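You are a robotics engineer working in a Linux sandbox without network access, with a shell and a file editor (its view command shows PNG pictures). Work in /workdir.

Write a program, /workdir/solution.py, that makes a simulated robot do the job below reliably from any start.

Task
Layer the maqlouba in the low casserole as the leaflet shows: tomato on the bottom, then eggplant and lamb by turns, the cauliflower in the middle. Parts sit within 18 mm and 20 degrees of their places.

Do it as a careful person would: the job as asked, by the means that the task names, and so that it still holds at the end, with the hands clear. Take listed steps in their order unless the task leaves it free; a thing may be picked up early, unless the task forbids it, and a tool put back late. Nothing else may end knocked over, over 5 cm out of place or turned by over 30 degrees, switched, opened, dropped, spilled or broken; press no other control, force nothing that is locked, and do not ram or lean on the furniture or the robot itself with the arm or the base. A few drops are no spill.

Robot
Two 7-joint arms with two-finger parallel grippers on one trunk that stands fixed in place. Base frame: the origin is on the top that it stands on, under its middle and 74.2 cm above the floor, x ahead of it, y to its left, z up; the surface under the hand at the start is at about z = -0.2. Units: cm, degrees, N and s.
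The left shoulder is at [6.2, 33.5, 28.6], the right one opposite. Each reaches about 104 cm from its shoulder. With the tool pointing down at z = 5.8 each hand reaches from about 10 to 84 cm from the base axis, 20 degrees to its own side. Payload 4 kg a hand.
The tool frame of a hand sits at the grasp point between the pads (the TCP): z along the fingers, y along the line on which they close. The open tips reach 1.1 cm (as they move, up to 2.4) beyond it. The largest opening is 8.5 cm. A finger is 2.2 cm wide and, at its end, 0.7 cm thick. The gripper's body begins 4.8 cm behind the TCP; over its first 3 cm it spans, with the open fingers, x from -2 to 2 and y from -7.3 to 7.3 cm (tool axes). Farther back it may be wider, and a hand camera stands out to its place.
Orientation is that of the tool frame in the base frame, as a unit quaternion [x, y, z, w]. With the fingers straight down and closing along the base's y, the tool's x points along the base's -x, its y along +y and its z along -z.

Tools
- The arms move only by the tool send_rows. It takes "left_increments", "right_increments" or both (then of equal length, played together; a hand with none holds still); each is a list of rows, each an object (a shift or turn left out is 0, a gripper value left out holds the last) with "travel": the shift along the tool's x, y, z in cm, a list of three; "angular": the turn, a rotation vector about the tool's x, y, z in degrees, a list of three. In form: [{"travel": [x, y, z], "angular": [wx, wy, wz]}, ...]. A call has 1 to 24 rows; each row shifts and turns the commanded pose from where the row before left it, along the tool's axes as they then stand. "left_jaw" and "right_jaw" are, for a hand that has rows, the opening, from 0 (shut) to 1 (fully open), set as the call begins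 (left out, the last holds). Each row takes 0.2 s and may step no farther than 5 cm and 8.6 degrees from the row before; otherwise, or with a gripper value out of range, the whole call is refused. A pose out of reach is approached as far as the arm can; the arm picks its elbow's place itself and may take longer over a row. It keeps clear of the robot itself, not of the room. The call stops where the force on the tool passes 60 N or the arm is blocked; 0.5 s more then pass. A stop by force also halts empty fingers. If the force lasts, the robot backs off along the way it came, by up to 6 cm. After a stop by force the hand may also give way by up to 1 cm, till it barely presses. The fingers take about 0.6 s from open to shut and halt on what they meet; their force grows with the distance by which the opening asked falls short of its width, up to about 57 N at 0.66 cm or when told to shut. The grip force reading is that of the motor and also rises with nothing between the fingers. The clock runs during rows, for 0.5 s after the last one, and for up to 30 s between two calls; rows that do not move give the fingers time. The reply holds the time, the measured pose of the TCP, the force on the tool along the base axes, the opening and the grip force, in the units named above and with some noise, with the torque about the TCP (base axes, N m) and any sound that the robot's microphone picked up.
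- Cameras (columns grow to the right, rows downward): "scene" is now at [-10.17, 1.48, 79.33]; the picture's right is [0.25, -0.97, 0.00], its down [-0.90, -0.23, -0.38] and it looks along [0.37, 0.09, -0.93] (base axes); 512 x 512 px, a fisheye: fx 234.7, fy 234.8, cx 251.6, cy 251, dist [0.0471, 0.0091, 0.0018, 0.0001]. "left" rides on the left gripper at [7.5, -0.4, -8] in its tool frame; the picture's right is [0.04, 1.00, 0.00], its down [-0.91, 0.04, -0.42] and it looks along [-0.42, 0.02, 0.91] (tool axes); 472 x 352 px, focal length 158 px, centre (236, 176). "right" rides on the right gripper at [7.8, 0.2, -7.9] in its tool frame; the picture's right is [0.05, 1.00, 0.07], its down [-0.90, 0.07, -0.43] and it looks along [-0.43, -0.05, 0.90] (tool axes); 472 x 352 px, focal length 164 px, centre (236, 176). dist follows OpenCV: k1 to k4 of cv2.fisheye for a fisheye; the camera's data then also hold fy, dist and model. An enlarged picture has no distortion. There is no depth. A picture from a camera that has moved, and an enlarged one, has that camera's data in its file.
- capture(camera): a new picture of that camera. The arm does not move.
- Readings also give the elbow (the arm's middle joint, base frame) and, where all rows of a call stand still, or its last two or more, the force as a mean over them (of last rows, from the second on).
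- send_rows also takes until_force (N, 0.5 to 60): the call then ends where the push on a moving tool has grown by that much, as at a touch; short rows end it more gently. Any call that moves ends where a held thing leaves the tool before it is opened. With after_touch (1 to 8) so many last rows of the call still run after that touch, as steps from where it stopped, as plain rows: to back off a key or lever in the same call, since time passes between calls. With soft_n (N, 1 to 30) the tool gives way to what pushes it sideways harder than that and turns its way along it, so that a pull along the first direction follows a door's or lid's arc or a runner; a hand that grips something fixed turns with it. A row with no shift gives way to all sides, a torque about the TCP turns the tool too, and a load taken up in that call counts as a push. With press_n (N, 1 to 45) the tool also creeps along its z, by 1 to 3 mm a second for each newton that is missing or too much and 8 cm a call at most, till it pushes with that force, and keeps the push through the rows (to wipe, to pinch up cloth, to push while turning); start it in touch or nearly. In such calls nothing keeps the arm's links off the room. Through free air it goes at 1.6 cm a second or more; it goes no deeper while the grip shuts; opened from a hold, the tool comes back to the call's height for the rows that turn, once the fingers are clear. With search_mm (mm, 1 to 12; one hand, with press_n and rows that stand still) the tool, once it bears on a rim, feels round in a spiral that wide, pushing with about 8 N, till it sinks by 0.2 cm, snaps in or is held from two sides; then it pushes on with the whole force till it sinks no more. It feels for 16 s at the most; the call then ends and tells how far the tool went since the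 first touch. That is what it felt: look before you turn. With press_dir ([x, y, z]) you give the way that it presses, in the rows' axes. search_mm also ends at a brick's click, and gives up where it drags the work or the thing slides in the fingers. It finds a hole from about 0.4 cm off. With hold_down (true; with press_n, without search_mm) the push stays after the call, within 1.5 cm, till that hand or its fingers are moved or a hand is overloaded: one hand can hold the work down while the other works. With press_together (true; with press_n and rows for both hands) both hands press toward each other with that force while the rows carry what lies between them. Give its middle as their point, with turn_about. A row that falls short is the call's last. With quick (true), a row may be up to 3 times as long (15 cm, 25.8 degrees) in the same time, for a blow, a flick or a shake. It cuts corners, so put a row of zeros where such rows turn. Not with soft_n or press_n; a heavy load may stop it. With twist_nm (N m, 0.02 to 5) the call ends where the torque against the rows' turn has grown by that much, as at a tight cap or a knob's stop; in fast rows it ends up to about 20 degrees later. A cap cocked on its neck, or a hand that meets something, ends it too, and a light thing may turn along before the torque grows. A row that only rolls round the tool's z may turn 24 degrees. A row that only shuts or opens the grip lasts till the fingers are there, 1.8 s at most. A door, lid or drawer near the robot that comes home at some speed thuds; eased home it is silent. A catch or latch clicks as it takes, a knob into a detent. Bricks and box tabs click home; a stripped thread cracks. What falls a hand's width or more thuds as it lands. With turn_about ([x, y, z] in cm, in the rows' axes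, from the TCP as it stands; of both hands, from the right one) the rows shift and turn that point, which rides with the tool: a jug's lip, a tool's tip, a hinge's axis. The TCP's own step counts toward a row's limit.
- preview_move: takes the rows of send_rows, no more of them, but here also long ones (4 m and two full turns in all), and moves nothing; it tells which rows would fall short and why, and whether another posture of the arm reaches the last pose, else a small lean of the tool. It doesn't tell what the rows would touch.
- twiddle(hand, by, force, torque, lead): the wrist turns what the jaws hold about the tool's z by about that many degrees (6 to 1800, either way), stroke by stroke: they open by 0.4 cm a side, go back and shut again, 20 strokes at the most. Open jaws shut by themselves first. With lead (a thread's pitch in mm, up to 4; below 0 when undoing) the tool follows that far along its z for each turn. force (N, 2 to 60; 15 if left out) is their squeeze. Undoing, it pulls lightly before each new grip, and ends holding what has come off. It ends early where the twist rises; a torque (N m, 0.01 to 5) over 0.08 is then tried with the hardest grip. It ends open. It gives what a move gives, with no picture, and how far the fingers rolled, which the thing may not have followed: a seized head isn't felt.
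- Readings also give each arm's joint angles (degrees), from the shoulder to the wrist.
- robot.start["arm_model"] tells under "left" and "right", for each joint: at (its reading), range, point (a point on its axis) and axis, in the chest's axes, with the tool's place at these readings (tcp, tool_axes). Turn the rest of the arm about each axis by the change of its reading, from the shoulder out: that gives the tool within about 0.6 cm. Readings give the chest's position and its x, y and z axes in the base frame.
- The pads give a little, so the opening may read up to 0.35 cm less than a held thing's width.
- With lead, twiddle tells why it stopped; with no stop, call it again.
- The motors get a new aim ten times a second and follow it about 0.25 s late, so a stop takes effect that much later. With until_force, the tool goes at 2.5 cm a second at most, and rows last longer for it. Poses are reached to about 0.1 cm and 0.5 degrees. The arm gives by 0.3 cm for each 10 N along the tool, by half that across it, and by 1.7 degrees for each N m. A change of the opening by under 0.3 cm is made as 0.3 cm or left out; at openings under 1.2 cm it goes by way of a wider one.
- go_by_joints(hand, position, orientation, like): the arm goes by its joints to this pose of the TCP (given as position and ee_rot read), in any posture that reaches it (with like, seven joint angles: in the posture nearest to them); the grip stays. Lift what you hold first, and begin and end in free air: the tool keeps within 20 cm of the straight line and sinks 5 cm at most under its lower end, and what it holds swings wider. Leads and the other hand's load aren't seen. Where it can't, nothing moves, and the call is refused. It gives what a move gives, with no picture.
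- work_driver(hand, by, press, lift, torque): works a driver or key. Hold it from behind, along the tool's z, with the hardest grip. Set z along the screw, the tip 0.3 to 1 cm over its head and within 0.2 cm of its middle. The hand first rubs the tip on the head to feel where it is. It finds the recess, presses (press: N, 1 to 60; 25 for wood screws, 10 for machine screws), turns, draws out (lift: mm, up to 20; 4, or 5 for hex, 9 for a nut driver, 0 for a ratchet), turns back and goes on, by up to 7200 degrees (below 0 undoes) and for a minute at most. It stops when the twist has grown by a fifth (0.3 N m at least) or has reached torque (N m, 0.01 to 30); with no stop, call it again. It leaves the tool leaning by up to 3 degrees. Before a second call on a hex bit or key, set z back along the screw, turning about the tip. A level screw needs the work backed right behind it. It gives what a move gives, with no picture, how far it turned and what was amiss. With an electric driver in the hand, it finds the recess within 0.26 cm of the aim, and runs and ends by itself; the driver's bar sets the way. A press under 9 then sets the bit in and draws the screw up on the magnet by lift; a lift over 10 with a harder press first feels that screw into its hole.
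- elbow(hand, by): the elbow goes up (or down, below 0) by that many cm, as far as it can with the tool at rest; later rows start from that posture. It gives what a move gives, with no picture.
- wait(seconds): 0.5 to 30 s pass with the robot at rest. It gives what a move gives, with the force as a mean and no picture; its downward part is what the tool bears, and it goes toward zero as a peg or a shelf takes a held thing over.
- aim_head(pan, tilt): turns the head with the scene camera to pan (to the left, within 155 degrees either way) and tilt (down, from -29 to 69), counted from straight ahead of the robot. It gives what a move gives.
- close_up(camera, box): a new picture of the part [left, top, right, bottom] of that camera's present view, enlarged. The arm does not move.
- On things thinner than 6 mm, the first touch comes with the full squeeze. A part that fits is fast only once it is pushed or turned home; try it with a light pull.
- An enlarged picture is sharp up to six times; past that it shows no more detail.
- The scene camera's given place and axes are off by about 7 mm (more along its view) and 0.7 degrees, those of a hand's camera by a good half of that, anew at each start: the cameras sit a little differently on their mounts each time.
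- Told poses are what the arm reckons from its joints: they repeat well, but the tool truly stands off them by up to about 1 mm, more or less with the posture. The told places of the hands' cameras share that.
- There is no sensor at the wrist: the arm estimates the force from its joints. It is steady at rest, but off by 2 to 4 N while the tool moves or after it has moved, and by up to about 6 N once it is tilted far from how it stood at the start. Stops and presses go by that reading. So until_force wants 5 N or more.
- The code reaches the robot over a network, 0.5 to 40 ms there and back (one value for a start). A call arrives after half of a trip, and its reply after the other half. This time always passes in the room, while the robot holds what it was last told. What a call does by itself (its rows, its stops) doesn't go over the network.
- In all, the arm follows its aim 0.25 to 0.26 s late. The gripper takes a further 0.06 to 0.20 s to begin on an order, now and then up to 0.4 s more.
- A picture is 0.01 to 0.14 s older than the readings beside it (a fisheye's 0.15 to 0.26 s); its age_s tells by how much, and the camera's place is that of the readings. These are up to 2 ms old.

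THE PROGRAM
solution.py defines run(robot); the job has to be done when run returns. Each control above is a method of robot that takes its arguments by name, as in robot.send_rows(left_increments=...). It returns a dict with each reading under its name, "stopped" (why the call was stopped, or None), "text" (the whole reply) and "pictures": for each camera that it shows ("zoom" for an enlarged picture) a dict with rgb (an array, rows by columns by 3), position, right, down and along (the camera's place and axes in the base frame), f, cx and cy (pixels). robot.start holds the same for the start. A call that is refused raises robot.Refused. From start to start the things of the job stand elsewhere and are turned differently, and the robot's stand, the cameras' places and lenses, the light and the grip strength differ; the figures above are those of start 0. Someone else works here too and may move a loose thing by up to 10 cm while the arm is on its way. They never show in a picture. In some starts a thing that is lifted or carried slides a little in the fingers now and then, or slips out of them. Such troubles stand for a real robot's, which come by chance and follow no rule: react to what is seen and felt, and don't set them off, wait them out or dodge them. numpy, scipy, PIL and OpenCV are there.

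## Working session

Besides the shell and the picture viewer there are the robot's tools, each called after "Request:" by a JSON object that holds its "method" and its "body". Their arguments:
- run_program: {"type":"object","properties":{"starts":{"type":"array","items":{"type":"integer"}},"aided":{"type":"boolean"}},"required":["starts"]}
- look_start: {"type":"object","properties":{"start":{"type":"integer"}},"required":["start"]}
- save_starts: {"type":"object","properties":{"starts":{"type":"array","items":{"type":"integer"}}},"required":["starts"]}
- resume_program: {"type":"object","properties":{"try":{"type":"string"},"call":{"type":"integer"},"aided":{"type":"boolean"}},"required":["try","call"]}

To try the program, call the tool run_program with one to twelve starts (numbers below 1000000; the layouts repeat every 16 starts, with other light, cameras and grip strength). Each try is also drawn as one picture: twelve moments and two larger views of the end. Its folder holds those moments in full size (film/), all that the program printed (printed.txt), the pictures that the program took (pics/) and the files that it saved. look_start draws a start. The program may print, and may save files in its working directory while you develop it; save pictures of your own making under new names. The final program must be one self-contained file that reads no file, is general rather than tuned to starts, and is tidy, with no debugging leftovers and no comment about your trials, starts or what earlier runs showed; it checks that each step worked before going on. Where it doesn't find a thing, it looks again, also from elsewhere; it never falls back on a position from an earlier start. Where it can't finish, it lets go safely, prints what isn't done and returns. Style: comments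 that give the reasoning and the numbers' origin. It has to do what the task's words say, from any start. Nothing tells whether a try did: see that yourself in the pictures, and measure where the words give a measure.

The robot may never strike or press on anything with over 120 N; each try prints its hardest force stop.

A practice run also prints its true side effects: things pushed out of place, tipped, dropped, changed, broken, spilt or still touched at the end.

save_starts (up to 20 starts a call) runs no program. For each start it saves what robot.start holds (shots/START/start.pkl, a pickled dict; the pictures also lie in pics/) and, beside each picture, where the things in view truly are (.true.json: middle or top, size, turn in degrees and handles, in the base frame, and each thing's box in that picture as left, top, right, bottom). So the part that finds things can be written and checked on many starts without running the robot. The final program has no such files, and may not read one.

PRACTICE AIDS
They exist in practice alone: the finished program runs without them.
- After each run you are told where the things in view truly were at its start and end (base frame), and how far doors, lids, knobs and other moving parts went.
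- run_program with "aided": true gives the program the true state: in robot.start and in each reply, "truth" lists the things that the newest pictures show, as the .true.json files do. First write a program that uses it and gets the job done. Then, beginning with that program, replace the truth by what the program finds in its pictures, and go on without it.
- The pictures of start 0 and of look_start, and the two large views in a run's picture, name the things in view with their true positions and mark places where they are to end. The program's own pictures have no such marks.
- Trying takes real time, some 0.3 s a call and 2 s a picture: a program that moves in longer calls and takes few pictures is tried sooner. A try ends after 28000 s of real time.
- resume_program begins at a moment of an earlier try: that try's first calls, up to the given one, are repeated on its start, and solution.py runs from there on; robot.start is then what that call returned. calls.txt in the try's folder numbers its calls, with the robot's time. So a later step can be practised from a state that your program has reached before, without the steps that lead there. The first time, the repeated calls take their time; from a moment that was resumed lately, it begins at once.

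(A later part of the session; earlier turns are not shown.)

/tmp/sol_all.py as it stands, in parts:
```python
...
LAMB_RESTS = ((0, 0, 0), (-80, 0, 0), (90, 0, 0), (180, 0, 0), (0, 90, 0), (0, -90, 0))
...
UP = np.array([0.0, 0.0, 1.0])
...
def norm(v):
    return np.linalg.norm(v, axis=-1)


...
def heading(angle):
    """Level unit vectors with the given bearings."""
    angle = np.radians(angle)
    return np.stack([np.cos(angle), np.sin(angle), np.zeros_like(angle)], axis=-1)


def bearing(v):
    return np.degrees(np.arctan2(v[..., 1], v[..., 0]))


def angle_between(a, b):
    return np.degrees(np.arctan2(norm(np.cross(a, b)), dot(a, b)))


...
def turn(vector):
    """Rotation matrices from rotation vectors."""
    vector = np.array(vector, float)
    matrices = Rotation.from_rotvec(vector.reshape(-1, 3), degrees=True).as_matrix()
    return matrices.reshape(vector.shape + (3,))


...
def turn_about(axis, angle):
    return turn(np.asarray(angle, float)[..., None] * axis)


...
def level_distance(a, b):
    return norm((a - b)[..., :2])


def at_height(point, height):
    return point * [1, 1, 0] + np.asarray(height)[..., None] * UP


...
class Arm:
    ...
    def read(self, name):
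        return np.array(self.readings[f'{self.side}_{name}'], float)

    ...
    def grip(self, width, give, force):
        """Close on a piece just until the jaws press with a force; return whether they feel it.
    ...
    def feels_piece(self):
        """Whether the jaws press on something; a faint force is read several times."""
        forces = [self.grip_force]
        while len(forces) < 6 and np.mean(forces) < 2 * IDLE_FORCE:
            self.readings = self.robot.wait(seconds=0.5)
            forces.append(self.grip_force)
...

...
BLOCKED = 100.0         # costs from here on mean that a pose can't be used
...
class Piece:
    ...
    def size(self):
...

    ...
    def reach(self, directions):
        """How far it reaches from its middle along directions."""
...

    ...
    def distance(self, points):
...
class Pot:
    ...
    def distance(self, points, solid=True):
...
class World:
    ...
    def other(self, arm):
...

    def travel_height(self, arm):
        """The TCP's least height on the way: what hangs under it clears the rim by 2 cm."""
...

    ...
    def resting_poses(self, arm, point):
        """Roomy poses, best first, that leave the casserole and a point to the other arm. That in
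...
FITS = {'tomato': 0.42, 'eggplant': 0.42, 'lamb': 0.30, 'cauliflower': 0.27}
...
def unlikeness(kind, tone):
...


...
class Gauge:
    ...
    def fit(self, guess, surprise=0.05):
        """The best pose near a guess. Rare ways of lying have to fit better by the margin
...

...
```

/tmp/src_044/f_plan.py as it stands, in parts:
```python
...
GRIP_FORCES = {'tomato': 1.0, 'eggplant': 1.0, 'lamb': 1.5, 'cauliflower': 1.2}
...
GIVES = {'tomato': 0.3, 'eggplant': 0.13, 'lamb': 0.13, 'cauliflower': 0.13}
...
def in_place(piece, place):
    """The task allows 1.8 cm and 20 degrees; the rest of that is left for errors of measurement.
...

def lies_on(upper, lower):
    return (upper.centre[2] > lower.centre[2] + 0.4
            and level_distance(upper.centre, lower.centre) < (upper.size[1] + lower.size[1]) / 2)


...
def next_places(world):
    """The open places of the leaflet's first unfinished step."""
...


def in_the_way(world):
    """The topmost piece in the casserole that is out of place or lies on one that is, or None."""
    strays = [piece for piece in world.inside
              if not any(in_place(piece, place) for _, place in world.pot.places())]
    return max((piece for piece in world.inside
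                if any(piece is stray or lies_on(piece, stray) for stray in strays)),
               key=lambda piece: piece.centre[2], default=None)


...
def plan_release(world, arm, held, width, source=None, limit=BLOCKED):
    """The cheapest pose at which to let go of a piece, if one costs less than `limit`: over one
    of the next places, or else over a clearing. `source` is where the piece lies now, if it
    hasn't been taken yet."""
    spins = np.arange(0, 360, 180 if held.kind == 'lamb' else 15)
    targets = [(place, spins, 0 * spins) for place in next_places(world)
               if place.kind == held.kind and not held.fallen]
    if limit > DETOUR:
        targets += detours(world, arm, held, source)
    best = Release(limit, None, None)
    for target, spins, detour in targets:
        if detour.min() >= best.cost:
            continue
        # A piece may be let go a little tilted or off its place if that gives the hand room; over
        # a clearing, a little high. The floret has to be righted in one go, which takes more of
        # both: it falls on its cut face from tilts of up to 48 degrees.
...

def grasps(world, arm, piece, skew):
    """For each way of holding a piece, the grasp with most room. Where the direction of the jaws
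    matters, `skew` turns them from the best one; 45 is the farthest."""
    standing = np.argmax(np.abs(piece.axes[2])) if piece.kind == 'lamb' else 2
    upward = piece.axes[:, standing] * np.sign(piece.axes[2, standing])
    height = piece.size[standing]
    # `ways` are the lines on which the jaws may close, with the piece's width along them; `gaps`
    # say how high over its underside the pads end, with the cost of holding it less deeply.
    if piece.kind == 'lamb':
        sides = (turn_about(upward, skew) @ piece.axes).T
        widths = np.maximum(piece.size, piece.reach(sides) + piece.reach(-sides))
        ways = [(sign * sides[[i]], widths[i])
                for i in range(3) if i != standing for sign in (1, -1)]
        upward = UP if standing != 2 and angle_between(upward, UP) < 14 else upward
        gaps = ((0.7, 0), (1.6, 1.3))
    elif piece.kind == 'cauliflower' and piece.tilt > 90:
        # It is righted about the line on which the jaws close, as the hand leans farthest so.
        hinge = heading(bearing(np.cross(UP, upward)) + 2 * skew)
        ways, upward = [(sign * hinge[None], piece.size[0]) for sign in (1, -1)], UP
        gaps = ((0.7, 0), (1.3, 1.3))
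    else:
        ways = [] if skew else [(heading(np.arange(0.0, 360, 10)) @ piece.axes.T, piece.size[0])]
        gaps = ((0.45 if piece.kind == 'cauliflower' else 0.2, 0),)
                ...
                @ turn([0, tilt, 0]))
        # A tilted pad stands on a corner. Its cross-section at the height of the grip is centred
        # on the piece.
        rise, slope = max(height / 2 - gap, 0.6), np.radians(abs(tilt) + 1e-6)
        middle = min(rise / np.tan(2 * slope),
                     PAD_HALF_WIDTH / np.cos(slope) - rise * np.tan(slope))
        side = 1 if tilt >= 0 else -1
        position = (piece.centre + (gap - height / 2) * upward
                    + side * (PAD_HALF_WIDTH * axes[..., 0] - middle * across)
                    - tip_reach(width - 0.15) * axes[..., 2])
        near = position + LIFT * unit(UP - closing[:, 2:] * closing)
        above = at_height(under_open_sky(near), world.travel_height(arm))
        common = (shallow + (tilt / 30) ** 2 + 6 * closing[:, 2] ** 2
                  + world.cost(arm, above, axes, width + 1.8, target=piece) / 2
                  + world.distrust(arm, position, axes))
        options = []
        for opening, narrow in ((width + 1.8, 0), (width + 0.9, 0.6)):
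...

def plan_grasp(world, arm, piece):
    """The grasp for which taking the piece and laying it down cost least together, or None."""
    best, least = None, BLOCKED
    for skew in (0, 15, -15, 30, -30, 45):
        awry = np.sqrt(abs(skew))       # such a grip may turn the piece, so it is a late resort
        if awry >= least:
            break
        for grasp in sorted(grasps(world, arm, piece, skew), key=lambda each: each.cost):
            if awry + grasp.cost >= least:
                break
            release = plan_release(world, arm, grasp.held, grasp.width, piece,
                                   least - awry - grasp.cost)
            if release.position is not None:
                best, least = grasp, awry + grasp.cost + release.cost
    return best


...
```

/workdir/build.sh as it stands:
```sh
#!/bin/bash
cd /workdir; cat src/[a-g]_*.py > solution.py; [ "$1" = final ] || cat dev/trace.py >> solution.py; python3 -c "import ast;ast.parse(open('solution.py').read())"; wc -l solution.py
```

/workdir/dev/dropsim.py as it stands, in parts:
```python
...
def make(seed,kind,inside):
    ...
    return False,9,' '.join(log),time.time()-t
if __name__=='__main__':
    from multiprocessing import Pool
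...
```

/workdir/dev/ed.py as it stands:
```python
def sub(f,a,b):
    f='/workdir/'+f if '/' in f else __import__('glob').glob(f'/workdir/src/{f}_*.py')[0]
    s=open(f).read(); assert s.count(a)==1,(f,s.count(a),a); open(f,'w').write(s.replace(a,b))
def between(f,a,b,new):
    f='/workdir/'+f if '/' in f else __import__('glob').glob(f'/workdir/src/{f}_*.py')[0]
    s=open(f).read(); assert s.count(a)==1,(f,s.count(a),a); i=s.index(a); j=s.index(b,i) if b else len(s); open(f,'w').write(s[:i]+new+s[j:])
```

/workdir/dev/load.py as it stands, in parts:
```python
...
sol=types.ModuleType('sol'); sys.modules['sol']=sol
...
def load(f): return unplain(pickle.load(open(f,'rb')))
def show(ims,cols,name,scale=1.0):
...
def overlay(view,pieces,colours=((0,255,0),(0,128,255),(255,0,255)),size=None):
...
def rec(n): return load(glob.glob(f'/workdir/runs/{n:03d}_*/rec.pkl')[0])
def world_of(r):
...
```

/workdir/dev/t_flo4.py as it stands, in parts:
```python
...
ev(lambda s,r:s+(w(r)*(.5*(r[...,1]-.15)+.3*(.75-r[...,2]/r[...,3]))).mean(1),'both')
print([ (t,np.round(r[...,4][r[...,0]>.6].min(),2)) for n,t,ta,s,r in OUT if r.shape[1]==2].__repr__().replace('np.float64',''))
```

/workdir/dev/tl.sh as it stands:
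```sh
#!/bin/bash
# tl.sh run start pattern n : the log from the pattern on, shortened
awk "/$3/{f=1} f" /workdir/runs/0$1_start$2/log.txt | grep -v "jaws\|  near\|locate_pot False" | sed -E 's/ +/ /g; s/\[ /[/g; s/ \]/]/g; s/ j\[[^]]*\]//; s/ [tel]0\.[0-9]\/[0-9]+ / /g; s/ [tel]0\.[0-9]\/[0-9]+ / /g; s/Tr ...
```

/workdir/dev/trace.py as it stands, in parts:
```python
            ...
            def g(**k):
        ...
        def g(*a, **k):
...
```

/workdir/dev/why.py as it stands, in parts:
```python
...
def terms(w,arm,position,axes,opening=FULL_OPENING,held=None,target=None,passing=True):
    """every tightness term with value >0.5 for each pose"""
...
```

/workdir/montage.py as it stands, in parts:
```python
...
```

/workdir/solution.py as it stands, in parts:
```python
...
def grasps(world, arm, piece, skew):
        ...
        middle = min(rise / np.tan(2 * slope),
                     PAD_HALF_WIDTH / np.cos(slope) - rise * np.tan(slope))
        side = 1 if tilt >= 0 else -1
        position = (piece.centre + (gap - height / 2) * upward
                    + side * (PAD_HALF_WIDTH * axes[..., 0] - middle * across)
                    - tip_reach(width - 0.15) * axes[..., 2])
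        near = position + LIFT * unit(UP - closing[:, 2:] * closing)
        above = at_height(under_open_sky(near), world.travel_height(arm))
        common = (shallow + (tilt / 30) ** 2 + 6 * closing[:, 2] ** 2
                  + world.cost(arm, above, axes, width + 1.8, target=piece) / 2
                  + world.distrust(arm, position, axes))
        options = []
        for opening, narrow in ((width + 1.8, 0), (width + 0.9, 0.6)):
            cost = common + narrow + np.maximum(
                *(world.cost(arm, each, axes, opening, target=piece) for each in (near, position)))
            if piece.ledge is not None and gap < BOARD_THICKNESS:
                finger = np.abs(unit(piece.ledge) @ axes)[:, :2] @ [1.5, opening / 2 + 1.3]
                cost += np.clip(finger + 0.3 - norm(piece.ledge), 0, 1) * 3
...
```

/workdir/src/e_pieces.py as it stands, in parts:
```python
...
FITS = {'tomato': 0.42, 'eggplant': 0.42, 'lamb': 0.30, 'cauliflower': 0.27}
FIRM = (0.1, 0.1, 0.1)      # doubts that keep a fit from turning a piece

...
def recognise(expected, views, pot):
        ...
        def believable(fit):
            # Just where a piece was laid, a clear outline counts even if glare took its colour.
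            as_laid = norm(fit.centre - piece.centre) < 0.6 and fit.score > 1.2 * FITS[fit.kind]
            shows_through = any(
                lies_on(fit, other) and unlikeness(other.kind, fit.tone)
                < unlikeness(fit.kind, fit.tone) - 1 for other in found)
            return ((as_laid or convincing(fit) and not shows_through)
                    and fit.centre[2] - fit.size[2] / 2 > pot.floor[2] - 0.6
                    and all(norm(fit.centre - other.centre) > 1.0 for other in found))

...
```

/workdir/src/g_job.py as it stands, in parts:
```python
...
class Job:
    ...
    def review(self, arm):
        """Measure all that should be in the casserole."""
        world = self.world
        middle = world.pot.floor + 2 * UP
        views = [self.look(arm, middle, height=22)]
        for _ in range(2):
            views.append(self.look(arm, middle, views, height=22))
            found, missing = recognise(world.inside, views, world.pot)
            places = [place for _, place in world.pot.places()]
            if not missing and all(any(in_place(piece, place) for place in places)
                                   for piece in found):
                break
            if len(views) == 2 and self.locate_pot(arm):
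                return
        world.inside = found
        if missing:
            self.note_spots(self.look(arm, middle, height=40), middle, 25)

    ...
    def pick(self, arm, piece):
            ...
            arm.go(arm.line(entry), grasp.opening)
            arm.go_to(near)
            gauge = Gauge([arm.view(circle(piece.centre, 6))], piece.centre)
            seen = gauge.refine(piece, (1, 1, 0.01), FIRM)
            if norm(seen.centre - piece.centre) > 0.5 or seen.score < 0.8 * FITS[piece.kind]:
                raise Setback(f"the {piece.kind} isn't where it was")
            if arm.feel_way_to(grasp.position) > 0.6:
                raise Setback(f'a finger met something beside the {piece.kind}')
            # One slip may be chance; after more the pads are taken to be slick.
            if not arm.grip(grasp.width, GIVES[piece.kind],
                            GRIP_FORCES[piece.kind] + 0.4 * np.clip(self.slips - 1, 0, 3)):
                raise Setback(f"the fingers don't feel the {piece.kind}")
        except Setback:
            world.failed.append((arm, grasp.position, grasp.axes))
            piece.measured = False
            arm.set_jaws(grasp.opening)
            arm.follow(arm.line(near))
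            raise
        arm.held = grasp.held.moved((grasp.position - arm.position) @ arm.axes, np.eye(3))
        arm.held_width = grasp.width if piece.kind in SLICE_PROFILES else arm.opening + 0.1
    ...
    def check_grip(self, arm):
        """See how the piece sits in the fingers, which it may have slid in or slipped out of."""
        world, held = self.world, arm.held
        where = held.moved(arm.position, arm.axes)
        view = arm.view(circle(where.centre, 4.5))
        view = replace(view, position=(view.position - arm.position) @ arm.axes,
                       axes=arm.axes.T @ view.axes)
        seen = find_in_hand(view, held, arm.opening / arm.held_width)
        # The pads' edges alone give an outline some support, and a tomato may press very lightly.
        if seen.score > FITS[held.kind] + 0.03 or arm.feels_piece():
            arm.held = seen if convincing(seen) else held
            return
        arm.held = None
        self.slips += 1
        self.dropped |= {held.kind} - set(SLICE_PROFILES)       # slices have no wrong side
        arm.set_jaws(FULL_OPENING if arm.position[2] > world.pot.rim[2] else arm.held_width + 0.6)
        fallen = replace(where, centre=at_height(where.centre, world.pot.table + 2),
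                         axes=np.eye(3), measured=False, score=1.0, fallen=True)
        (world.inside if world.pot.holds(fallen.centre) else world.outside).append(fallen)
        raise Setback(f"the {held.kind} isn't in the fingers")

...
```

```bash
cd /workdir; cat > dev/t_wall.py <<'E'
from dropsim import *
import sol,inspect
SRC=open('/workdir/src/f_plan.py').read(); SRC=SRC[SRC.index('def grasps('):SRC.index('def plan_grasp(')]
V={'base':SRC,
   'gap':SRC.replace('gaps = ((0.7, 0), (1.6, 1.3))','gaps = ((height-1.2, 5),)'),
   'off+':SRC.replace('middle * across)','middle * across) + 0.7*across'),
   'off-':SRC.replace('middle * across)','middle * across) - 0.7*across'),
   'level':SRC.replace('standing != 2 and angle_between(upward, UP) < 14','True')}
def one(seed):
    rng=np.random.default_rng(seed); w,p=make(seed,'lamb',True)
    for _ in range(2000):
        out=heading(rng.uniform(0,360))
        p.axes=turn(heading(rng.uniform(0,360))*rng.uniform(0,30))@turn_about(UP,rng.uniform(0,360))@turn(LAMB_RESTS[rng.choice(6,p=[.2,.25,.25,.2,.05,.05])])
        p.centre=w.pot.floor+out*(11.6*w.pot.scale-p.reach(out)-rng.uniform(0,.8))+UP*(p.reach(-UP)+.3)
        if all(level_distance(p.centre,q.centre)>(q.size[0]+p.size[1])/2 for q in w.inside if q.kind!='tomato' and q is not p): break
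    res=[]
    for k,s in V.items():
        exec(s,sol.__dict__); ok=False
        for arm in w.arms:
            o=w.other(arm); o.position,o.axes=w.resting_poses(o,p.centre)[0]
            ok=ok or any(g.cost<BLOCKED for skew in (0,15,-15,30,-30,45) for g in sol.grasps(w,arm,p,skew))
        res.append(ok)
        if res[0]: return [1]*len(V)
    return res
if __name__=='__main__':
    from multiprocessing import Pool
    with Pool(2) as P: R=np.array(P.map(one,range(120),1),int)
    print(dict(zip(V,R.sum(0).tolist())),'off',R[:,2:4].max(1).sum(),'any',R.max(1).sum(),len(R))
E
cd dev; time python t_wall.py
```

```text
{'base': 114, 'gap': 116, 'off+': 118, 'off-': 117, 'level': 119} off 118 any 120 120
real	2m38.559s
user	5m3.302s
sys	0m0.278s
```

```bash
cd /workdir; cat > /tmp/v.py <<'E'
import sys; sys.path.insert(0,'dev')
from load import *
from collections import defaultdict
S=defaultdict(list)
for f in sorted(glob.glob('runs/04[0-4]_*/rec.pkl')):
    for r in load(f):
        if r[0]!='review': continue
        e,v,m,res,pot=r[1]
        for x in e:
            if x.measured or x.fallen: continue
            for p in res[0]:
                if p.kind==x.kind and norm(p.centre-x.centre)<1.5: S[p.kind].append((p.score,unlikeness(p.kind,p.tone),f[5:17]))
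for k,v in S.items():
    print(k,len(v),np.percentile([a[0] for a in v],(0,2,10,50)).round(2),[(round(float(a),2),round(float(b),1),c) for a,b,c in v if b>4 or a<.42])
E
python /tmp/v.py
```

```text
tomato 268 [0.42 0.47 0.68 0.75] []
eggplant 107 [0.54 0.56 0.61 0.69] []
lamb 86 [0.43 0.44 0.47 0.54] []
cauliflower 28 [0.36 0.37 0.53 0.65] [(0.36, 1.6, '043_start112'), (0.37, 13.3, '044_start111'), (0.37, 12.4, '044_start112')]
```

```bash
cd /workdir; python - <<'E'
import sys; sys.path.insert(0,'dev')
from ed import *
sub('e',"""FIRM = (0.1""","""CLEAR_OUTLINE = 0.45        # pads, or a slice underneath, lend an outline up to 0.37
FIRM = (0.1""")
sub('e',"fit.score > 1.2 * FITS[fit.kind]","fit.score > CLEAR_OUTLINE")
sub('g',"""        # The pads' edges alone give an outline some support, and a tomato may press very lightly.
        if seen.score > FITS[held.kind] + 0.03 or arm.feels_piece():""","""        # Glare may hide its outline, and a tomato may press very lightly; either sign will do.
        if seen.score > CLEAR_OUTLINE or arm.feels_piece():""")
sub('f',"""def lies_on(upper, lower):
    return (upper.centre[2] > lower.centre[2] + 0.4
            and level_distance(upper.centre, lower.centre) < (upper.size[1] + lower.size[1]) / 2)
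""","""def overlap(a, b):
    return level_distance(a.centre, b.centre) < (a.size[1] + b.size[1]) / 2


def lies_on(upper, lower):
    return upper.centre[2] > lower.centre[2] + 0.4 and overlap(upper, lower)
""")
sub('f',"""def in_the_way(world):
    \"\"\"The topmost piece in the casserole that is out of place or lies on one that is, or None.\"\"\"
    strays = [piece for piece in world.inside
              if not any(in_place(piece, place) for _, place in world.pot.places())]
    return max((piece for piece in world.inside
                if any(piece is stray or lies_on(piece, stray) for stray in strays)),
               key=lambda piece: piece.centre[2], default=None)
""","""def strays(pieces, pot):
    places = pot.places()
    return [piece for piece in pieces if not any(in_place(piece, place) for _, place in places)]


def in_the_way(world):
    \"\"\"The topmost piece in the casserole that is out of place or lies on one that is, or None.\"\"\"
    return max((piece for stray in strays(world.inside, world.pot) for piece in world.inside
                if piece is stray or lies_on(piece, stray)),
               key=lambda piece: piece.centre[2], default=None)
""")
sub('f',"""    targets = [(place, spins, 0 * spins) for place in next_places(world)
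               if place.kind == held.kind and not held.fallen]
""","""    others = [piece for piece in strays(world.inside, world.pot) if piece is not source]
    targets = [(place, spins, 0 * spins) for place in next_places(world)
               if place.kind == held.kind and not held.fallen
               and not any(overlap(place, other) for other in others)]
""")
sub('f',"""    of the next places, or else over a clearing. `source` is where the piece lies now, if it
    hasn't been taken yet.""","""    of the next places that is free, or else over a clearing. `source` is where the piece lies
    now, if it hasn't been taken yet.""")
sub('g',"""            places = [place for _, place in world.pot.places()]
            if not missing and all(any(in_place(piece, place) for place in places)
                                   for piece in found):
""","""            if not missing and not strays(found, world.pot):
""")
sub('g',"""            # One slip may be chance; after more the pads are taken to be slick.
            if not arm.grip(grasp.width, GIVES[piece.kind],
                            GRIP_FORCES[piece.kind] + 0.4 * np.clip(self.slips - 1, 0, 3)):
""","""            # A slice may slip once by chance; more slips, or a heavier piece's, mean slick pads.
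            firmer = 0.4 * (np.clip(self.slips - 1, 0, 2) + (piece.kind in self.dropped))
            if not arm.grip(grasp.width, GIVES[piece.kind], GRIP_FORCES[piece.kind] + firmer):
""")
E
grep -n "gaps\|ways" src/f_plan.py
```

```text
72:    """The ways to put a piece down on a clearing: how it would lie, its spins and their costs.
146:    # `ways` are the lines on which the jaws may close, with the piece's width along them; `gaps`
151:        ways = [(sign * sides[[i]], widths[i])
154:        gaps = ((0.7, 0), (1.6, 1.3))
158:        ways, upward = [(sign * hinge[None], piece.size[0]) for sign in (1, -1)], UP
159:        gaps = ((0.7, 0), (1.3, 1.3))
161:        ways = [] if skew else [(heading(np.arange(0.0, 360, 10)) @ piece.axes.T, piece.size[0])]
162:        gaps = ((0.45 if piece.kind == 'cauliflower' else 0.2, 0),)
166:    for (closing, width), (gap, shallow), tilt in product(ways, gaps, around(52.5, 7.5)):
```

```bash
cd /workdir; python - <<'E'
import sys; sys.path.insert(0,'dev')
from ed import *
sub('f',"""        common = (shallow + (tilt / 30) ** 2 + 6 * closing[:, 2] ** 2
""","""        # A chunk's ends taper toward its top, where slick pads slide off them.
        by_ends = width > 1.1 * piece.size[1]
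        common = (shallow * (3 if by_ends else 1) + (tilt / 30) ** 2 + 6 * closing[:, 2] ** 2
""")
E
./build.sh; cat dev/x_dropjob.py >> solution.py; sed -i "s/^_todo = .*/_todo = ['eggplant', 'cauliflower']/" solution.py; tail -n 12 solution.py | head -4
```

```text
2099 solution.py

# practice only: let go of some pieces on their way, to exercise the recovery
_follow = Arm.follow
_todo = ['eggplant', 'cauliflower']
```

Request:
{"method": "run_program", "body": {"starts": [103,108,111,112,48], "aided": true}}

```text
start 103: the program ran to its end; ended at 1689 s after 1010 calls; force stops 0; side effects: none; picture: runs/045_start103/film.png
truly, at the start (base frame, cm): low casserole middle [30.4, -10.1, 3.5], turned -75.0 degrees; tomato slice middle [18.6, -32.1, 0.6], turned -91.0 degrees; tomato slice middle [15.7, 19.4, 1.1], turned -133.0 degrees; tomato slice middle [4.4, -48.7, -0.2], turned -44.0 degrees; tomato slice middle [26.3, -41.1, 1.0], turned 100.0 degrees; tomato slice middle [28.5, -60.8, -0.2], turned -93.0 degrees; tomato slice middle [54.1, -41.8, -0.2], turned -116.0 degrees; tomato slice middle [42.4, -50.4, 1.0], turned -23.0 degrees; eggplant slice middle [7.0, 21.5, -0.1], turned -42.0 degrees; lamb chunk middle [41.6, 22.6, 0.8], turned 101.0 degrees; eggplant slice middle [43.7, -39.0, 1.2], turned 180.0 degrees; lamb chunk middle [15.3, 9.3, 2.1], turned -49.0 degrees; eggplant slice middle [38.9, 10.6, 1.2], turned -19.0 degrees; lamb chunk middle [28.3, 23.5, 2.1], turned -41.0 degrees; cauliflower floret middle [8.8, 6.6, 0.8], turned 52.0 degrees; leaflet middle [58.2, -8.6, 12.4], turned -83.0 degrees
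truly, at the end (base frame, cm): low casserole middle [30.4, -10.1, 3.5], turned -75.0 degrees; tomato slice middle [35.3, -5.3, 0.3], turned -48.0 degrees; tomato slice middle [28.5, -3.2, 0.3], turned -177.0 degrees; tomato slice middle [37.5, -12.0, 0.3], turned -134.0 degrees; tomato slice middle [23.5, -8.4, 0.3], turned 100.0 degrees; tomato slice middle [25.4, -15.2, 0.3], turned -112.0 degrees; tomato slice middle [32.2, -17.1, 0.3], turned -87.0 degrees; tomato slice middle [30.5, -10.0, 0.3], turned -24.0 degrees; eggplant slice middle [25.6, -5.3, 1.7], turned -42.0 degrees; lamb chunk middle [24.1, -12.0, 2.6], turned 105.0 degrees; eggplant slice middle [36.7, -8.5, 1.7], turned 180.0 degrees; lamb chunk middle [31.9, -4.3, 2.6], turned -16.0 degrees; eggplant slice middle [28.8, -16.7, 1.7], turned -16.0 degrees; lamb chunk middle [34.6, -14.4, 2.6], turned 49.0 degrees; cauliflower floret middle [30.3, -10.3, 2.6], turned -87.0 degrees; white cutting board middle [33.4, -39.1, -0.2], turned -87.0 degrees

start 108: the program ran to its end; ended at 856 s after 482 calls; force stops 0; side effects: none; picture: runs/045_start108/film.png
truly, at the start (base frame, cm): low casserole middle [31.9, 0.2, 3.9], turned -81.0 degrees; tomato slice middle [56.8, -27.5, 0.4], turned 54.0 degrees; tomato slice middle [31.7, -47.3, 0.4], turned 164.0 degrees; tomato slice middle [23.2, -37.1, 1.6], turned -104.0 degrees; tomato slice middle [28.2, 17.1, 1.6], turned -148.0 degrees; tomato slice middle [43.0, -41.4, 1.6], turned -85.0 degrees; tomato slice middle [40.3, -25.1, 1.6], turned -72.0 degrees; tomato slice middle [21.6, -29.1, 1.3], turned 15.0 degrees; eggplant slice middle [55.2, 29.6, 0.5], turned -168.0 degrees; lamb chunk middle [24.6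, 37.1, 1.3], turned 1.0 degrees; eggplant slice middle [35.0, 26.3, 1.8], turned 150.0 degrees; lamb chunk middle [13.1, 14.5, 1.3], turned -159.0 degrees; eggplant slice middle [33.7, -19.3, 1.8], turned 103.0 degrees; lamb chunk middle [26.3, 29.7, 2.6], turned 142.0 degrees; cauliflower floret middle [15.3, 32.8, 1.4], turned -118.0 degrees; leaflet middle [60.2, 2.8, 13.0], turned -83.0 degrees
truly, at the end (base frame, cm): low casserole middle [31.9, 0.2, 3.9], turned -81.0 degrees; tomato slice middle [38.4, -2.3, 0.9], turned 78.0 degrees; tomato slice middle [25.4, 2.8, 0.9], turned 99.0 degrees; tomato slice middle [32.9, -7.0, 0.9], turned -80.0 degrees; tomato slice middle [30.9, 7.0, 0.9], turned -169.0 degrees; tomato slice middle [26.7, -4.0, 0.9], turned -91.0 degrees; tomato slice middle [32.0, 0.2, 0.9], turned -78.0 degrees; tomato slice middle [37.6, 4.3, 0.9], turned -174.0 degrees; eggplant slice middle [44.6, 8.1, 0.5], turned 110.0 degrees; lamb chunk middle [24.6, 37.1, 1.3], turned 1.0 degrees; eggplant slice middle [27.9, 5.2, 2.2], turned 173.0 degrees; lamb chunk middle [13.1, 14.5, 1.3], turned -159.0 degrees; eggplant slice middle [29.6, -5.8, 2.2], turned 96.0 degrees; lamb chunk middle [26.3, 29.7, 2.6], turned 142.0 degrees; cauliflower floret middle [15.3, 32.8, 1.4], turned -118.0 degrees; white cutting board middle [35.3, -29.1, 0.4], turned -93.0 degrees

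start 111: the program ran to its end; ended at 1459 s after 849 calls; force stops 0; side effects: none; picture: runs/045_start111/film.png
truly, at the start (base frame, cm): low casserole middle [32.9, 0.8, 3.9], turned -80.0 degrees; tomato slice middle [25.5, -28.1, 1.6], turned -148.0 degrees; tomato slice middle [16.4, -33.8, 0.4], turned -95.0 degrees; tomato slice middle [29.0, 32.9, 1.6], turned -58.0 degrees; tomato slice middle [6.4, -14.4, 0.4], turned 129.0 degrees; tomato slice middle [36.4, -47.0, 0.4], turned -93.0 degrees; tomato slice middle [22.4, 29.9, 1.6], turned 57.0 degrees; tomato slice middle [45.2, -34.5, 1.6], turned 9.0 degrees; eggplant slice middle [35.9, -22.8, 1.7], turned -104.0 degrees; lamb chunk middle [30.7, 21.7, 2.6], turned 4.0 degrees; eggplant slice middle [39.1, 21.0, 1.7], turned 55.0 degrees; lamb chunk middle [46.9, 20.2, 2.6], turned -152.0 degrees; eggplant slice middle [45.6, -25.1, 1.7], turned -124.0 degrees; lamb chunk middle [15.9, 18.4, 1.3], turned 70.0 degrees; cauliflower floret middle [51.2, 33.1, 1.4], turned -71.0 degrees; small serving board middle [34.3, 26.7, 0.4], turned -78.0 degrees
truly, at the end (base frame, cm): low casserole middle [32.8, 0.8, 3.9], turned -80.0 degrees; tomato slice middle [27.5, -3.7, 0.9], turned -138.0 degrees; tomato slice middle [39.4, -1.5, 0.9], turned 64.0 degrees; tomato slice middle [31.6, 7.6, 0.9], turned -62.0 degrees; tomato slice middle [26.0, 3.3, 0.9], turned 93.0 degrees; tomato slice middle [34.0, -6.0, 0.9], turned -99.0 degrees; tomato slice middle [38.3, 5.4, 0.9], turned -52.0 degrees; tomato slice middle [32.9, 0.8, 0.9], turned 2.0 degrees; eggplant slice middle [39.1, 2.0, 2.3], turned -48.0 degrees; lamb chunk middle [36.5, -3.6, 3.1], turned 40.0 degrees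; eggplant slice middle [30.8, -5.0, 2.3], turned 19.0 degrees; lamb chunk middle [34.8, 6.1, 3.1], turned 160.0 degrees; eggplant slice middle [28.8, 5.7, 2.3], turned 126.0 degrees; lamb chunk middle [26.8, -0.4, 3.1], turned 101.0 degrees; cauliflower floret middle [32.5, 0.9, 3.1], turned 89.0 degrees; small serving board middle [34.3, 26.7, 0.4], turned -78.0 degrees

start 112: the program ran to its end; ended at 1046 s after 635 calls; force stops 0; side effects: none; picture: runs/045_start112/film.png
truly, at the start (base frame, cm): low casserole middle [34.5, -5.5, 4.0], turned -87.0 degrees; tomato slice middle [59.4, -31.8, 0.4], turned -49.0 degrees; tomato slice middle [21.8, -42.0, 1.5], turned 49.0 degrees; tomato slice middle [40.8, -44.1, 1.5], turned -97.0 degrees; tomato slice middle [10.0, 2.0, 0.4], turned -76.0 degrees; tomato slice middle [28.9, -27.7, 1.5], turned 124.0 degrees; tomato slice middle [41.2, -32.0, 1.5], turned 76.0 degrees; tomato slice middle [20.5, -28.2, 1.5], turned -12.0 degrees; eggplant slice middle [16.3, 30.4, 0.5], turned 168.0 degrees; lamb chunk middle [18.8, 15.4, 2.6], turned -10.0 degrees; eggplant slice middle [34.3, 21.8, 1.8], turned -114.0 degrees; lamb chunk middle [24.5, 17.6, 2.6], turned -149.0 degrees; eggplant slice middle [43.8, 31.8, 1.7], turned -156.0 degrees; lamb chunk middle [29.2, 34.1, 1.4], turned -47.0 degrees; cauliflower floret middle [41.8, 14.8, 2.7], turned 30.0 degrees; leaflet middle [61.4, -4.2, 13.0], turned -87.0 degrees
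truly, at the end (base frame, cm): low casserole middle [34.5, -5.5, 4.0], turned -87.0 degrees; tomato slice middle [34.2, 1.6, 0.9], turned -16.0 degrees; tomato slice middle [28.2, -2.1, 0.9], turned 7.0 degrees; tomato slice middle [34.5, -5.4, 0.9], turned -95.0 degrees; tomato slice middle [28.3, -9.4, 0.9], turned -73.0 degrees; tomato slice middle [34.9, -12.5, 0.9], turned 172.0 degrees; tomato slice middle [40.7, -8.6, 0.9], turned 79.0 degrees; tomato slice middle [40.6, -1.8, 0.9], turned 142.0 degrees; eggplant slice middle [31.0, -12.2, 2.3], turned -143.0 degrees; lamb chunk middle [28.5, -5.5, 3.1], turned 89.0 degrees; eggplant slice middle [30.9, 0.0, 2.3], turned -109.0 degrees; lamb chunk middle [37.0, -0.4, 3.1], turned 153.0 degrees; eggplant slice middle [41.2, -5.2, 2.3], turned 120.0 degrees; lamb chunk middle [37.9, -10.3, 3.1], turned 30.0 degrees; cauliflower floret middle [34.6, -5.5, 3.3], turned 170.0 degrees; white cutting board middle [32.0, -38.5, 0.3], turned -91.0 degrees

start 48: the program ran to its end; ended at 1285 s after 799 calls; force stops 0; side effects: none; picture: runs/045_start48/film.png
truly, at the start (base frame, cm): low casserole middle [34.5, -5.5, 4.0], turned -87.0 degrees; tomato slice middle [59.4, -31.8, 0.4], turned -49.0 degrees; tomato slice middle [21.8, -42.0, 1.5], turned 49.0 degrees; tomato slice middle [40.8, -44.1, 1.5], turned -97.0 degrees; tomato slice middle [10.0, 2.0, 0.4], turned -76.0 degrees; tomato slice middle [28.9, -27.7, 1.5], turned 124.0 degrees; tomato slice middle [41.2, -32.0, 1.5], turned 76.0 degrees; tomato slice middle [20.5, -28.2, 1.5], turned -12.0 degrees; eggplant slice middle [16.3, 30.4, 0.5], turned 168.0 degrees; lamb chunk middle [18.8, 15.4, 2.6], turned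 -10.0 degrees; eggplant slice middle [34.3, 21.8, 1.8], turned -114.0 degrees; lamb chunk middle [24.5, 17.6, 2.6], turned -149.0 degrees; eggplant slice middle [43.8, 31.8, 1.7], turned -156.0 degrees; lamb chunk middle [29.2, 34.1, 1.4], turned -47.0 degrees; cauliflower floret middle [41.8, 14.8, 2.7], turned 30.0 degrees; leaflet middle [61.4, -4.2, 13.0], turned -87.0 degrees
truly, at the end (base frame, cm): low casserole middle [34.5, -5.5, 4.0], turned -87.0 degrees; tomato slice middle [34.2, 1.5, 0.9], turned -17.0 degrees; tomato slice middle [28.3, -2.3, 0.9], turned 7.0 degrees; tomato slice middle [34.5, -5.5, 0.9], turned -95.0 degrees; tomato slice middle [28.6, -9.3, 0.9], turned -73.0 degrees; tomato slice middle [34.8, -12.4, 0.9], turned 172.0 degrees; tomato slice middle [40.6, -8.7, 0.9], turned 79.0 degrees; tomato slice middle [40.5, -1.7, 0.9], turned 141.0 degrees; eggplant slice middle [40.9, -5.2, 2.3], turned 36.0 degrees; lamb chunk middle [38.0, -10.6, 3.1], turned 33.0 degrees; eggplant slice middle [30.7, 0.1, 2.3], turned -112.0 degrees; lamb chunk middle [37.2, -0.2, 3.1], turned 154.0 degrees; eggplant slice middle [31.5, -11.2, 2.3], turned 127.0 degrees; lamb chunk middle [28.7, -5.5, 3.1], turned -90.0 degrees; cauliflower floret middle [34.6, -5.6, 3.2], turned 15.0 degrees; white cutting board middle [32.0, -38.5, 0.3], turned -91.0 degrees
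```

```bash
cd /workdir; for s in 103 108 111 112 48; do echo "== $s"; grep -E "Trying|Not done|DROP|Stopping|Traceback|Error" runs/045_start$s/log.txt | sed 's/Trying again: //; s/; the comm.*//' | cut -c1-80 | uniq -c | sed -E 's/ +/ /g' | tr '\n' ';'; echo; done; dev/tl.sh 45 112 "DROP caul" 30 | sed -E 's/ [tel]0\.[0-9]\/[0-9]+//g' | cut -c1-110 | tail -n 8;  dev/tl.sh 45 48 "DROP caul" 60 | sed -E 's/ [tel]0\.[0-9]\/[0-9]+//g' | cut -c1-110 | tail -n 8
```

```text
== 103
 1 DROP eggplant [33.95 4.81 13.4 ]; 1 the eggplant isn't in the fingers.; 1 no more eggplant was in sight.; 1 the eggplant isn't where it was.; 1 the lamb isn't in the fingers.; 1 DROP cauliflower [21.93 -3.47 13.4 ]; 1 the cauliflower isn't in the fingers.; 1 stopped in row 2 (right hand): the arm was blocked (forearm on something outside; 1 stopped in row 3 (right hand): the held thing left the tool; 1 the cauliflower isn't in the fingers.; 1 no path is free.; 1 stopped in row 1 (left hand): the held thing left the tool; 1 the cauliflower isn't in the fingers.;
== 108
 1 the tomato isn't where it was.; 1 DROP eggplant [47.04 11.55 33. ]; 1 the eggplant isn't in the fingers.; 1 no more eggplant was in sight.; 13 no grasp of the eggplant has room.; 1 Not done: step 4 of the leaflet lacks a piece of eggplant.; 3 Not done: step 5 of the leaflet lacks a piece of lamb.; 1 Not done: step 6 of the leaflet lacks a piece of cauliflower.;
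== 111
 1 DROP eggplant [ 39.59 -13.82 13.79]; 1 the eggplant isn't in the fingers.; 3 the lamb isn't in the fingers.; 1 DROP cauliflower [44.53 12.43 22. ]; 2 the cauliflower isn't in the fingers.;
== 112
 1 DROP eggplant [31.44 0.92 13.84]; 1 the eggplant isn't in the fingers.; 1 DROP cauliflower [35.97 -3.36 13.84]; 1 the cauliflower isn't in the fingers.; 1 the cauliflower isn't where it was.;
== 48
 1 DROP eggplant [37.79 7.25 13.79]; 1 the eggplant isn't in the fingers.; 4 the lamb isn't in the fingers.; 1 DROP cauliflower [41.15 7.75 13.79]; 1 the cauliflower isn't in the fingers.;
 grasp c0.60 w4.3 o6.1 lean0 dir-80
 hand caul [17.0 15.3 12.8] t0 s0.19 err [-0.1 0.0 0.6] T117 w-0.1 F3.4
 release c0.97 [34.5 -5.5 4.2] lean0
 hand caul [34.6 -5.5 12.8] t0 s0.36 err [-0.0 0.0 0.7] T117 w-0.1 F2.7
 release c0.50 [34.4 -5.4 4.2] lean0
 touched, left 1.0 [-0.3 0.7 2.6]
 review 2 e1.0/64 c0.7/41 | caul [34.4 -5.5 3.8] t0 s0.41 err [-0.1 0. 0.5] T124
cpu {'__init__': 5, 'follow': 1, 'take_stock': 2, 'calibrate': 4, 'refine': 16, 'inspect': 23, 'plan_release':
1226s inspect left caul [43.4 9.8 1.8] 4 -> caul [43.3 9.7 1.4] t0 s0.55 err [0.0 0.0 0.0] T0
 grasp c0.00 w4.3 o6.1 lean0 dir180
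 hand caul [43.2 9.6 12.7] t0 s0.51 err [0.0 -0.1 -0.0] T0 w-0.1 F0.9
 release c1.27 [34.6 -5.5 4.1] lean0
 hand caul [34.4 -5.5 12.7] t0 s0.41 err [-0.1 0.0 0.0] T0 w-0.1 F1.7
 release c0.86 [34.6 -5.4 4.1] lean0
 review 2 c0.2/66 | toma [34.2 1.5 0.9] t0 s0.29 err [0.0 0.0 0.0] T0
cpu {'__init__': 6, 'follow': 1, 'take_stock': 2, 'calibrate': 4, 'refine': 34, 'inspect': 97, 'plan_release':
```

```bash
cd /workdir; dev/tl.sh 45 103 "DROP caul" 22 | sed -E 's/ [tel]0\.[0-9]\/[0-9]+//g' | cut -c1-130; grep -h "blocked" runs/045_start103/log.txt | cut -c1-250; echo;  dev/tl.sh 45 112 "DROP caul" 24 | sed -E 's/ [tel]0\.[0-9]\/[0-9]+//g' | cut -c1-110 | head -16; grep -h "blocked" runs/04*/log.txt runs/03[89]*/log.txt | grep -c Trying
```

```text
DROP cauliflower [21.9 -3.4 13.4]
 hand caul [30.3 -10.2 12.1] t10 s0.27 err [12.6 -12.4 11.5] T160 w0.46 F0.1
 in lay_down left 104
~the cauliflower isn't in the fingers.
 review 2 MISSING | toma [35.3 -5.2 0.4] t0 s0.28 err [0.0 0.1 0.1] T0
 review 3 MISSING | toma [35.3 -5.2 0.4] t0 s0.28 err [0.0 0.1 0.1] T0
1150s inspect left caul [17.6 2.2 1.3] 4 -> caul [17.7 2.1 0.7] t158 s0.52 err [0.0 -0.0 0.1] T160
 grasp c0.21 w4.4 o6.2 lean0 dir-168
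 hand caul [17.7 2.2 12.1] t158 s0.46 err [0.0 0.0 0.0] T157 w-0.1 F2.0
 release c31.44 [39.1 10.9 3.5] lean23
 hand caul [38.9 10.4 12.3] t135 s0.40 err [0.0 0.0 0.2] T134 w-0.1 F1.5
 release c30.98 [39.1 11.0 3.4] lean23
1224s inspect right caul [38.9 10.5 2.3] 4 -> caul [38.6 9.7 2.0] t158 s0.51 err [-0.0 -0.0 0.1] T158
 grasp c0.00 w4.4 o6.2 lean0 dir-18
 hand caul [38.6 9.7 12.1] t158 s0.34 err [-0.0 -0.0 0.0] T158 w-0.1 F1.8
 release c31.95 [43.7 -38.5 3.4] lean23
 hand caul [43.7 -38.7 12.1] t135 s0.32 err [-0.1 0.3 0.1] T136 w-0.1 F1.8
 release c31.05 [43.7 -38.8 3.5] lean23
1298s inspect right caul [43.7 -39. 2.3] 4 -> caul [43.7 -39.8 2.] t159 s0.58 err [0.0 0.0 0.1] T158
 grasp c11.56 w4.4 o6.2 lean45 dir180
 STOP stopped in row 2 (right hand): the arm was blocked (forearm on somethi [(6.24, 0.0)]
 STOP stopped in row 2 (right hand): the arm was blocked (forearm on somethi [(6.24, 0.0)]
   STOP stopped in row 2 (right hand): the arm was blocked (forearm on somethi [(6.24, 0.0)]
   STOP stopped in row 2 (right hand): the arm was blocked (forearm on somethi [(6.24, 0.0)]
Trying again: stopped in row 2 (right hand): the arm was blocked (forearm on something outside); the commanded pose is now the measured one.

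DROP cauliflower [35.9 -3.3 13.8]
 hand caul [34.2 -4.9 12.8] t0 s0.29 err [1.8 1.9 9.7] T158 w0.56 F0.0
 in lay_down left 89
~the cauliflower isn't in the fingers.
 review 2 e1.0/70 c2.5/54! | caul [32.5 -6.9 3.3] t158 s0.54 err [0.1 -0. 0.2] T158
 review 3 e1.0/64 c2.5/48! | caul [32.4 -6.8 3.3] t158 s0.48 err [0.0 0.0 0.2] T158
 grasp c1.41 w4.3 o6.1 lean8 dir-132
 hand caul [32.6 -7.1 11.8] t158 s0.30 err [0.3 0.0 0.2] T158 w-0.1 F2.1
 release c32.51 [34.8 22.5 4.8] lean17
 hand caul [34.3 21.5 12.0] t135 s0.25 err [0.2 0.0 0.2] T136 w-0.1 F2.1
 release c31.84 [34.8 22.5 4.8] lean17
903s inspect left caul [34.3 21.8 3.0] 4 -> caul [34.1 19.4 2.6] t158 s0.46 err [0.0 -0.0 0.1] T158
 grasp c0.00 w4.3 o6.1 lean0 dir-162
 hand caul [34.1 19.5 12.5] t158 s0.35 err [0.1 0.0 0.1] T158 w-0.1 F1.3
 release c52.72 [18.8 14.8 3.9] lean23
 hand caul [18.8 15.5 12.7] t135 s0.37 err [0.2 -0.0 0.2] T136 w-0.1 F1.4
1
```

```bash
cd /workdir; for s in 48 111; do awk '/inspect .* lamb/{f=1} /inspect .* caul/{f=0} f' runs/045_start$s/log.txt | sed -E 's/ +/ /g' | grep -E "grasp|jaws|hand" | sed -E 's/ jaws ([0-9.]+) -> ([0-9.]+) (F[0-9.]+).*/\1>\2\3/; s/ hand d(\[[^]]*\]).* T([0-9]+) w.* (F.*)/| T\2 \3/; s/ grasp (c[^ ]* w[^ ]*) o[^ ]* (lean[0-9]*).*held(\[[^]]*\]).*/@\1 \2 \3/' | tr '\n' ' ' | tr '@' '\n'; echo; done
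```

```text
c1.82 w3.9 lean15 [0.16 0. 2.54] 3.81>3.81F0.0 3.76>3.81F0.0 3.71>3.77F1.7 | T0 F0.2 
c1.85 w3.9 lean15 [0.16 0. 2.54] 3.81>3.84F0.1 3.76>3.77F0.7 3.73>3.77F0.3 3.69>3.71F2.2 | T0 F0.1 
c1.92 w3.9 lean15 [0.16 0. 2.54] 3.81>3.81F0.0 3.76>3.81F0.0 3.71>3.71F0.3 3.65>3.67F2.3 | T0 F0.0 
c2.02 w3.9 lean15 [0.16 0. 2.54] 3.81>3.84F0.1 3.76>3.71F0.1 3.71>3.71F0.1 3.65>3.67F1.5 3.62>3.67F0.8 3.59>3.64F2.5 3.56>3.64F2.8 | T0 F3.3 | T0 F3.6 
c0.56 w4.9 lean23 [0. 0. 1.63] 4.79>4.79F0.0 4.73>4.73F0.4 4.68>4.73F0.5 4.63>4.62F1.1 4.60>4.69F0.5 4.57>4.56F0.6 4.53>4.59F0.1 4.48>4.49F0.9 4.45>4.49F0.4 4.40>4.39F0.0 4.34>4.39F0.0 4.29>4.32F0.8 4.26>4.32F0.3 4.21>4.25F1.3 4.18>4.25F0.0 4.12>4.15F0.1 4.07>4.05F0.0 4.02>4.05F0.3 3.97>4.01F1.0 3.94>4.01F1.0 3.90>3.94F2.1  STOP stopped in row 1 (left hand): the held thing left the tool; the comman [(3.91, 1.6)] 3.87>3.91F1.3 3.84>3.88F1.7 | T40 F0.0 
c2.63 w3.9 lean9 [0.37 0. 1.72] 3.81>3.88F1.1 3.78>3.84F2.1 | T39 F2.5 | T9 F1.9 
c0.00 w3.9 lean0 [-0. 0. 1.39] 3.81>3.88F0.9 3.78>3.88F0.6 3.74>3.84F2.2 | T0 F1.7 | T2 F2.5 
c0.31 w3.9 lean15 [ 0. -0. 1.65] 3.81>3.84F1.2 3.78>3.84F0.5 3.74>3.84F2.5 | T0 F2.1 | T0 F1.7 

c0.00 w5.9 lean0 [-0. 0. 1.38] 5.81>5.84F0.4 5.76>5.80F1.8 | T180 F2.2 | T180 F1.8 
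c0.06 w3.9 lean7 [-0. 0. 1.53] 3.80>3.84F0.3 3.74>3.80F1.9 | T0 F0.0 
c0.06 w3.9 lean7 [-0. 0. 1.53] 3.80>3.84F0.5 3.76>3.84F0.6 3.73>3.80F2.4 | T0 F0.1 
c0.00 w3.9 lean0 [-0. 0. 1.39] 3.80>3.84F0.5 3.76>3.80F1.4 3.73>3.84F1.0 3.70>3.80F2.8 | T0 F3.1 | T1 F3.2 
c0.06 w3.9 lean8 [0. 0. 1.53] 3.80>3.84F0.6 3.76>3.80F1.7 3.73>3.80F1.3 3.70>3.80F2.6 | T0 F2.2 | T1 F2.9 
c2.21 w3.9 lean23 [0. 0. 1.78] 3.80>3.84F0.1 3.74>3.76F1.9 | T0 F0.1 
c1.85 w3.9 lean22 [0. 0. 1.78] 3.80>3.84F0.1 3.74>3.76F1.0 3.71>3.76F0.6 3.68>3.76F2.4 | T0 F2.1 | T8 F2.3 
```

```bash
cd /workdir; grep "in pick" runs/045_start108/log.txt | head -6; cat > /tmp/v.py <<'E'
import sys; sys.path.insert(0,'dev')
from why import *
R=load('runs/045_start108/rec.pkl')
done=set()
for i,r in enumerate(R):
    if r[0]!='world' or 'no grasp' not in r[1]: continue
    w,(arm,p)=world_of(r)
    if arm.side in done: continue
    done.add(arm.side)
    p=min(w.outside,key=lambda q:norm(q.centre-p.centre))
    print(arm.side,p.centre,p.tilt,w.pot.rim,w.leaflet.distance(p.centre),w.pot.distance(p.centre))
    for g in sorted(grasps(w,arm,p,0),key=lambda g:g.cost)[:4]:
        print(round(g.cost,1),'lean',angle_between(g.axes[:,2],-UP).round(),'dir',bearing(g.axes[:,1]).round(),terms(w,arm,np.array([g.position,g.near,at_height(g.near,w.travel_height(arm))]),np.array([g.axes]*3),g.opening,None,p,False))
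    views=R[i-1][1][0]
show([overlay(v,[p],size=400) for v in views],2,'d')
E
python /tmp/v.py | sed -E 's/np.float64//g; s/([0-9]\.[0-9])[0-9]+/\1/g' | cut -c1-260
```

```text
left [44.5  8.1  0.6] 0.0 [31.9  0.1  8.2] 5.4 2.3
202.0 lean 23.0 dir 30.0 [((200.3), ['(100,60)=100.0:200']), ((0.5), []), ((0.0), [])]
202.4 lean 23.0 dir -150.0 [((200.7), ['(100,60)=100.0:200']), ((0.5), []), ((0.0), [])]
210.0 lean 30.0 dir 90.0 [((208.5), ['(160,95)=161.4:209']), ((202.9), ['(160,95)=160.5:203']), ((0.9), ['(160,95)=159.2:1'])]
210.8 lean 15.0 dir 30.0 [((209.4), ['(160,95)=161.5:209']), ((205.1), ['(160,95)=160.8:205']), ((0.9), ['(160,95)=159.9:1'])]
right [44.6  8.0  0.6 ] 0.0 [31.9  0.1  8.2] 5.3 2.4
312.9 lean 45.0 dir 100.0 [((310.3), ['(100,60)=109.8:310']), ((234.5), ['(100,60)=103.3:235']), ((0.6), ['(100,60)=92.4:1'])]
315.3 lean 15.0 dir 160.0 [((211.7), ['(160,95)=161.9:212']), ((209.1), ['(160,95)=161.5:209']), ((205.4), ['(160,95)=160.9:205'])]
317.1 lean 30.0 dir 160.0 [((213.6), ['(72.5,67)=71.2:1', '(160,95)=162.1:213']), ((209.9), ['(72.5,67)=71.4:1', '(160,95)=161.5:209']), ((203.6), ['(72.5,67)=71.9:1', '(113,100)=112.5:1', '(160,95)=160.3:202'])]
321.3 lean 23.0 dir 160.0 [((216.1), ['(160,95)=162.6:216']), ((212.9), ['(160,95)=162.1:213']), ((208.0), ['(160,95)=161.3:208'])]
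```

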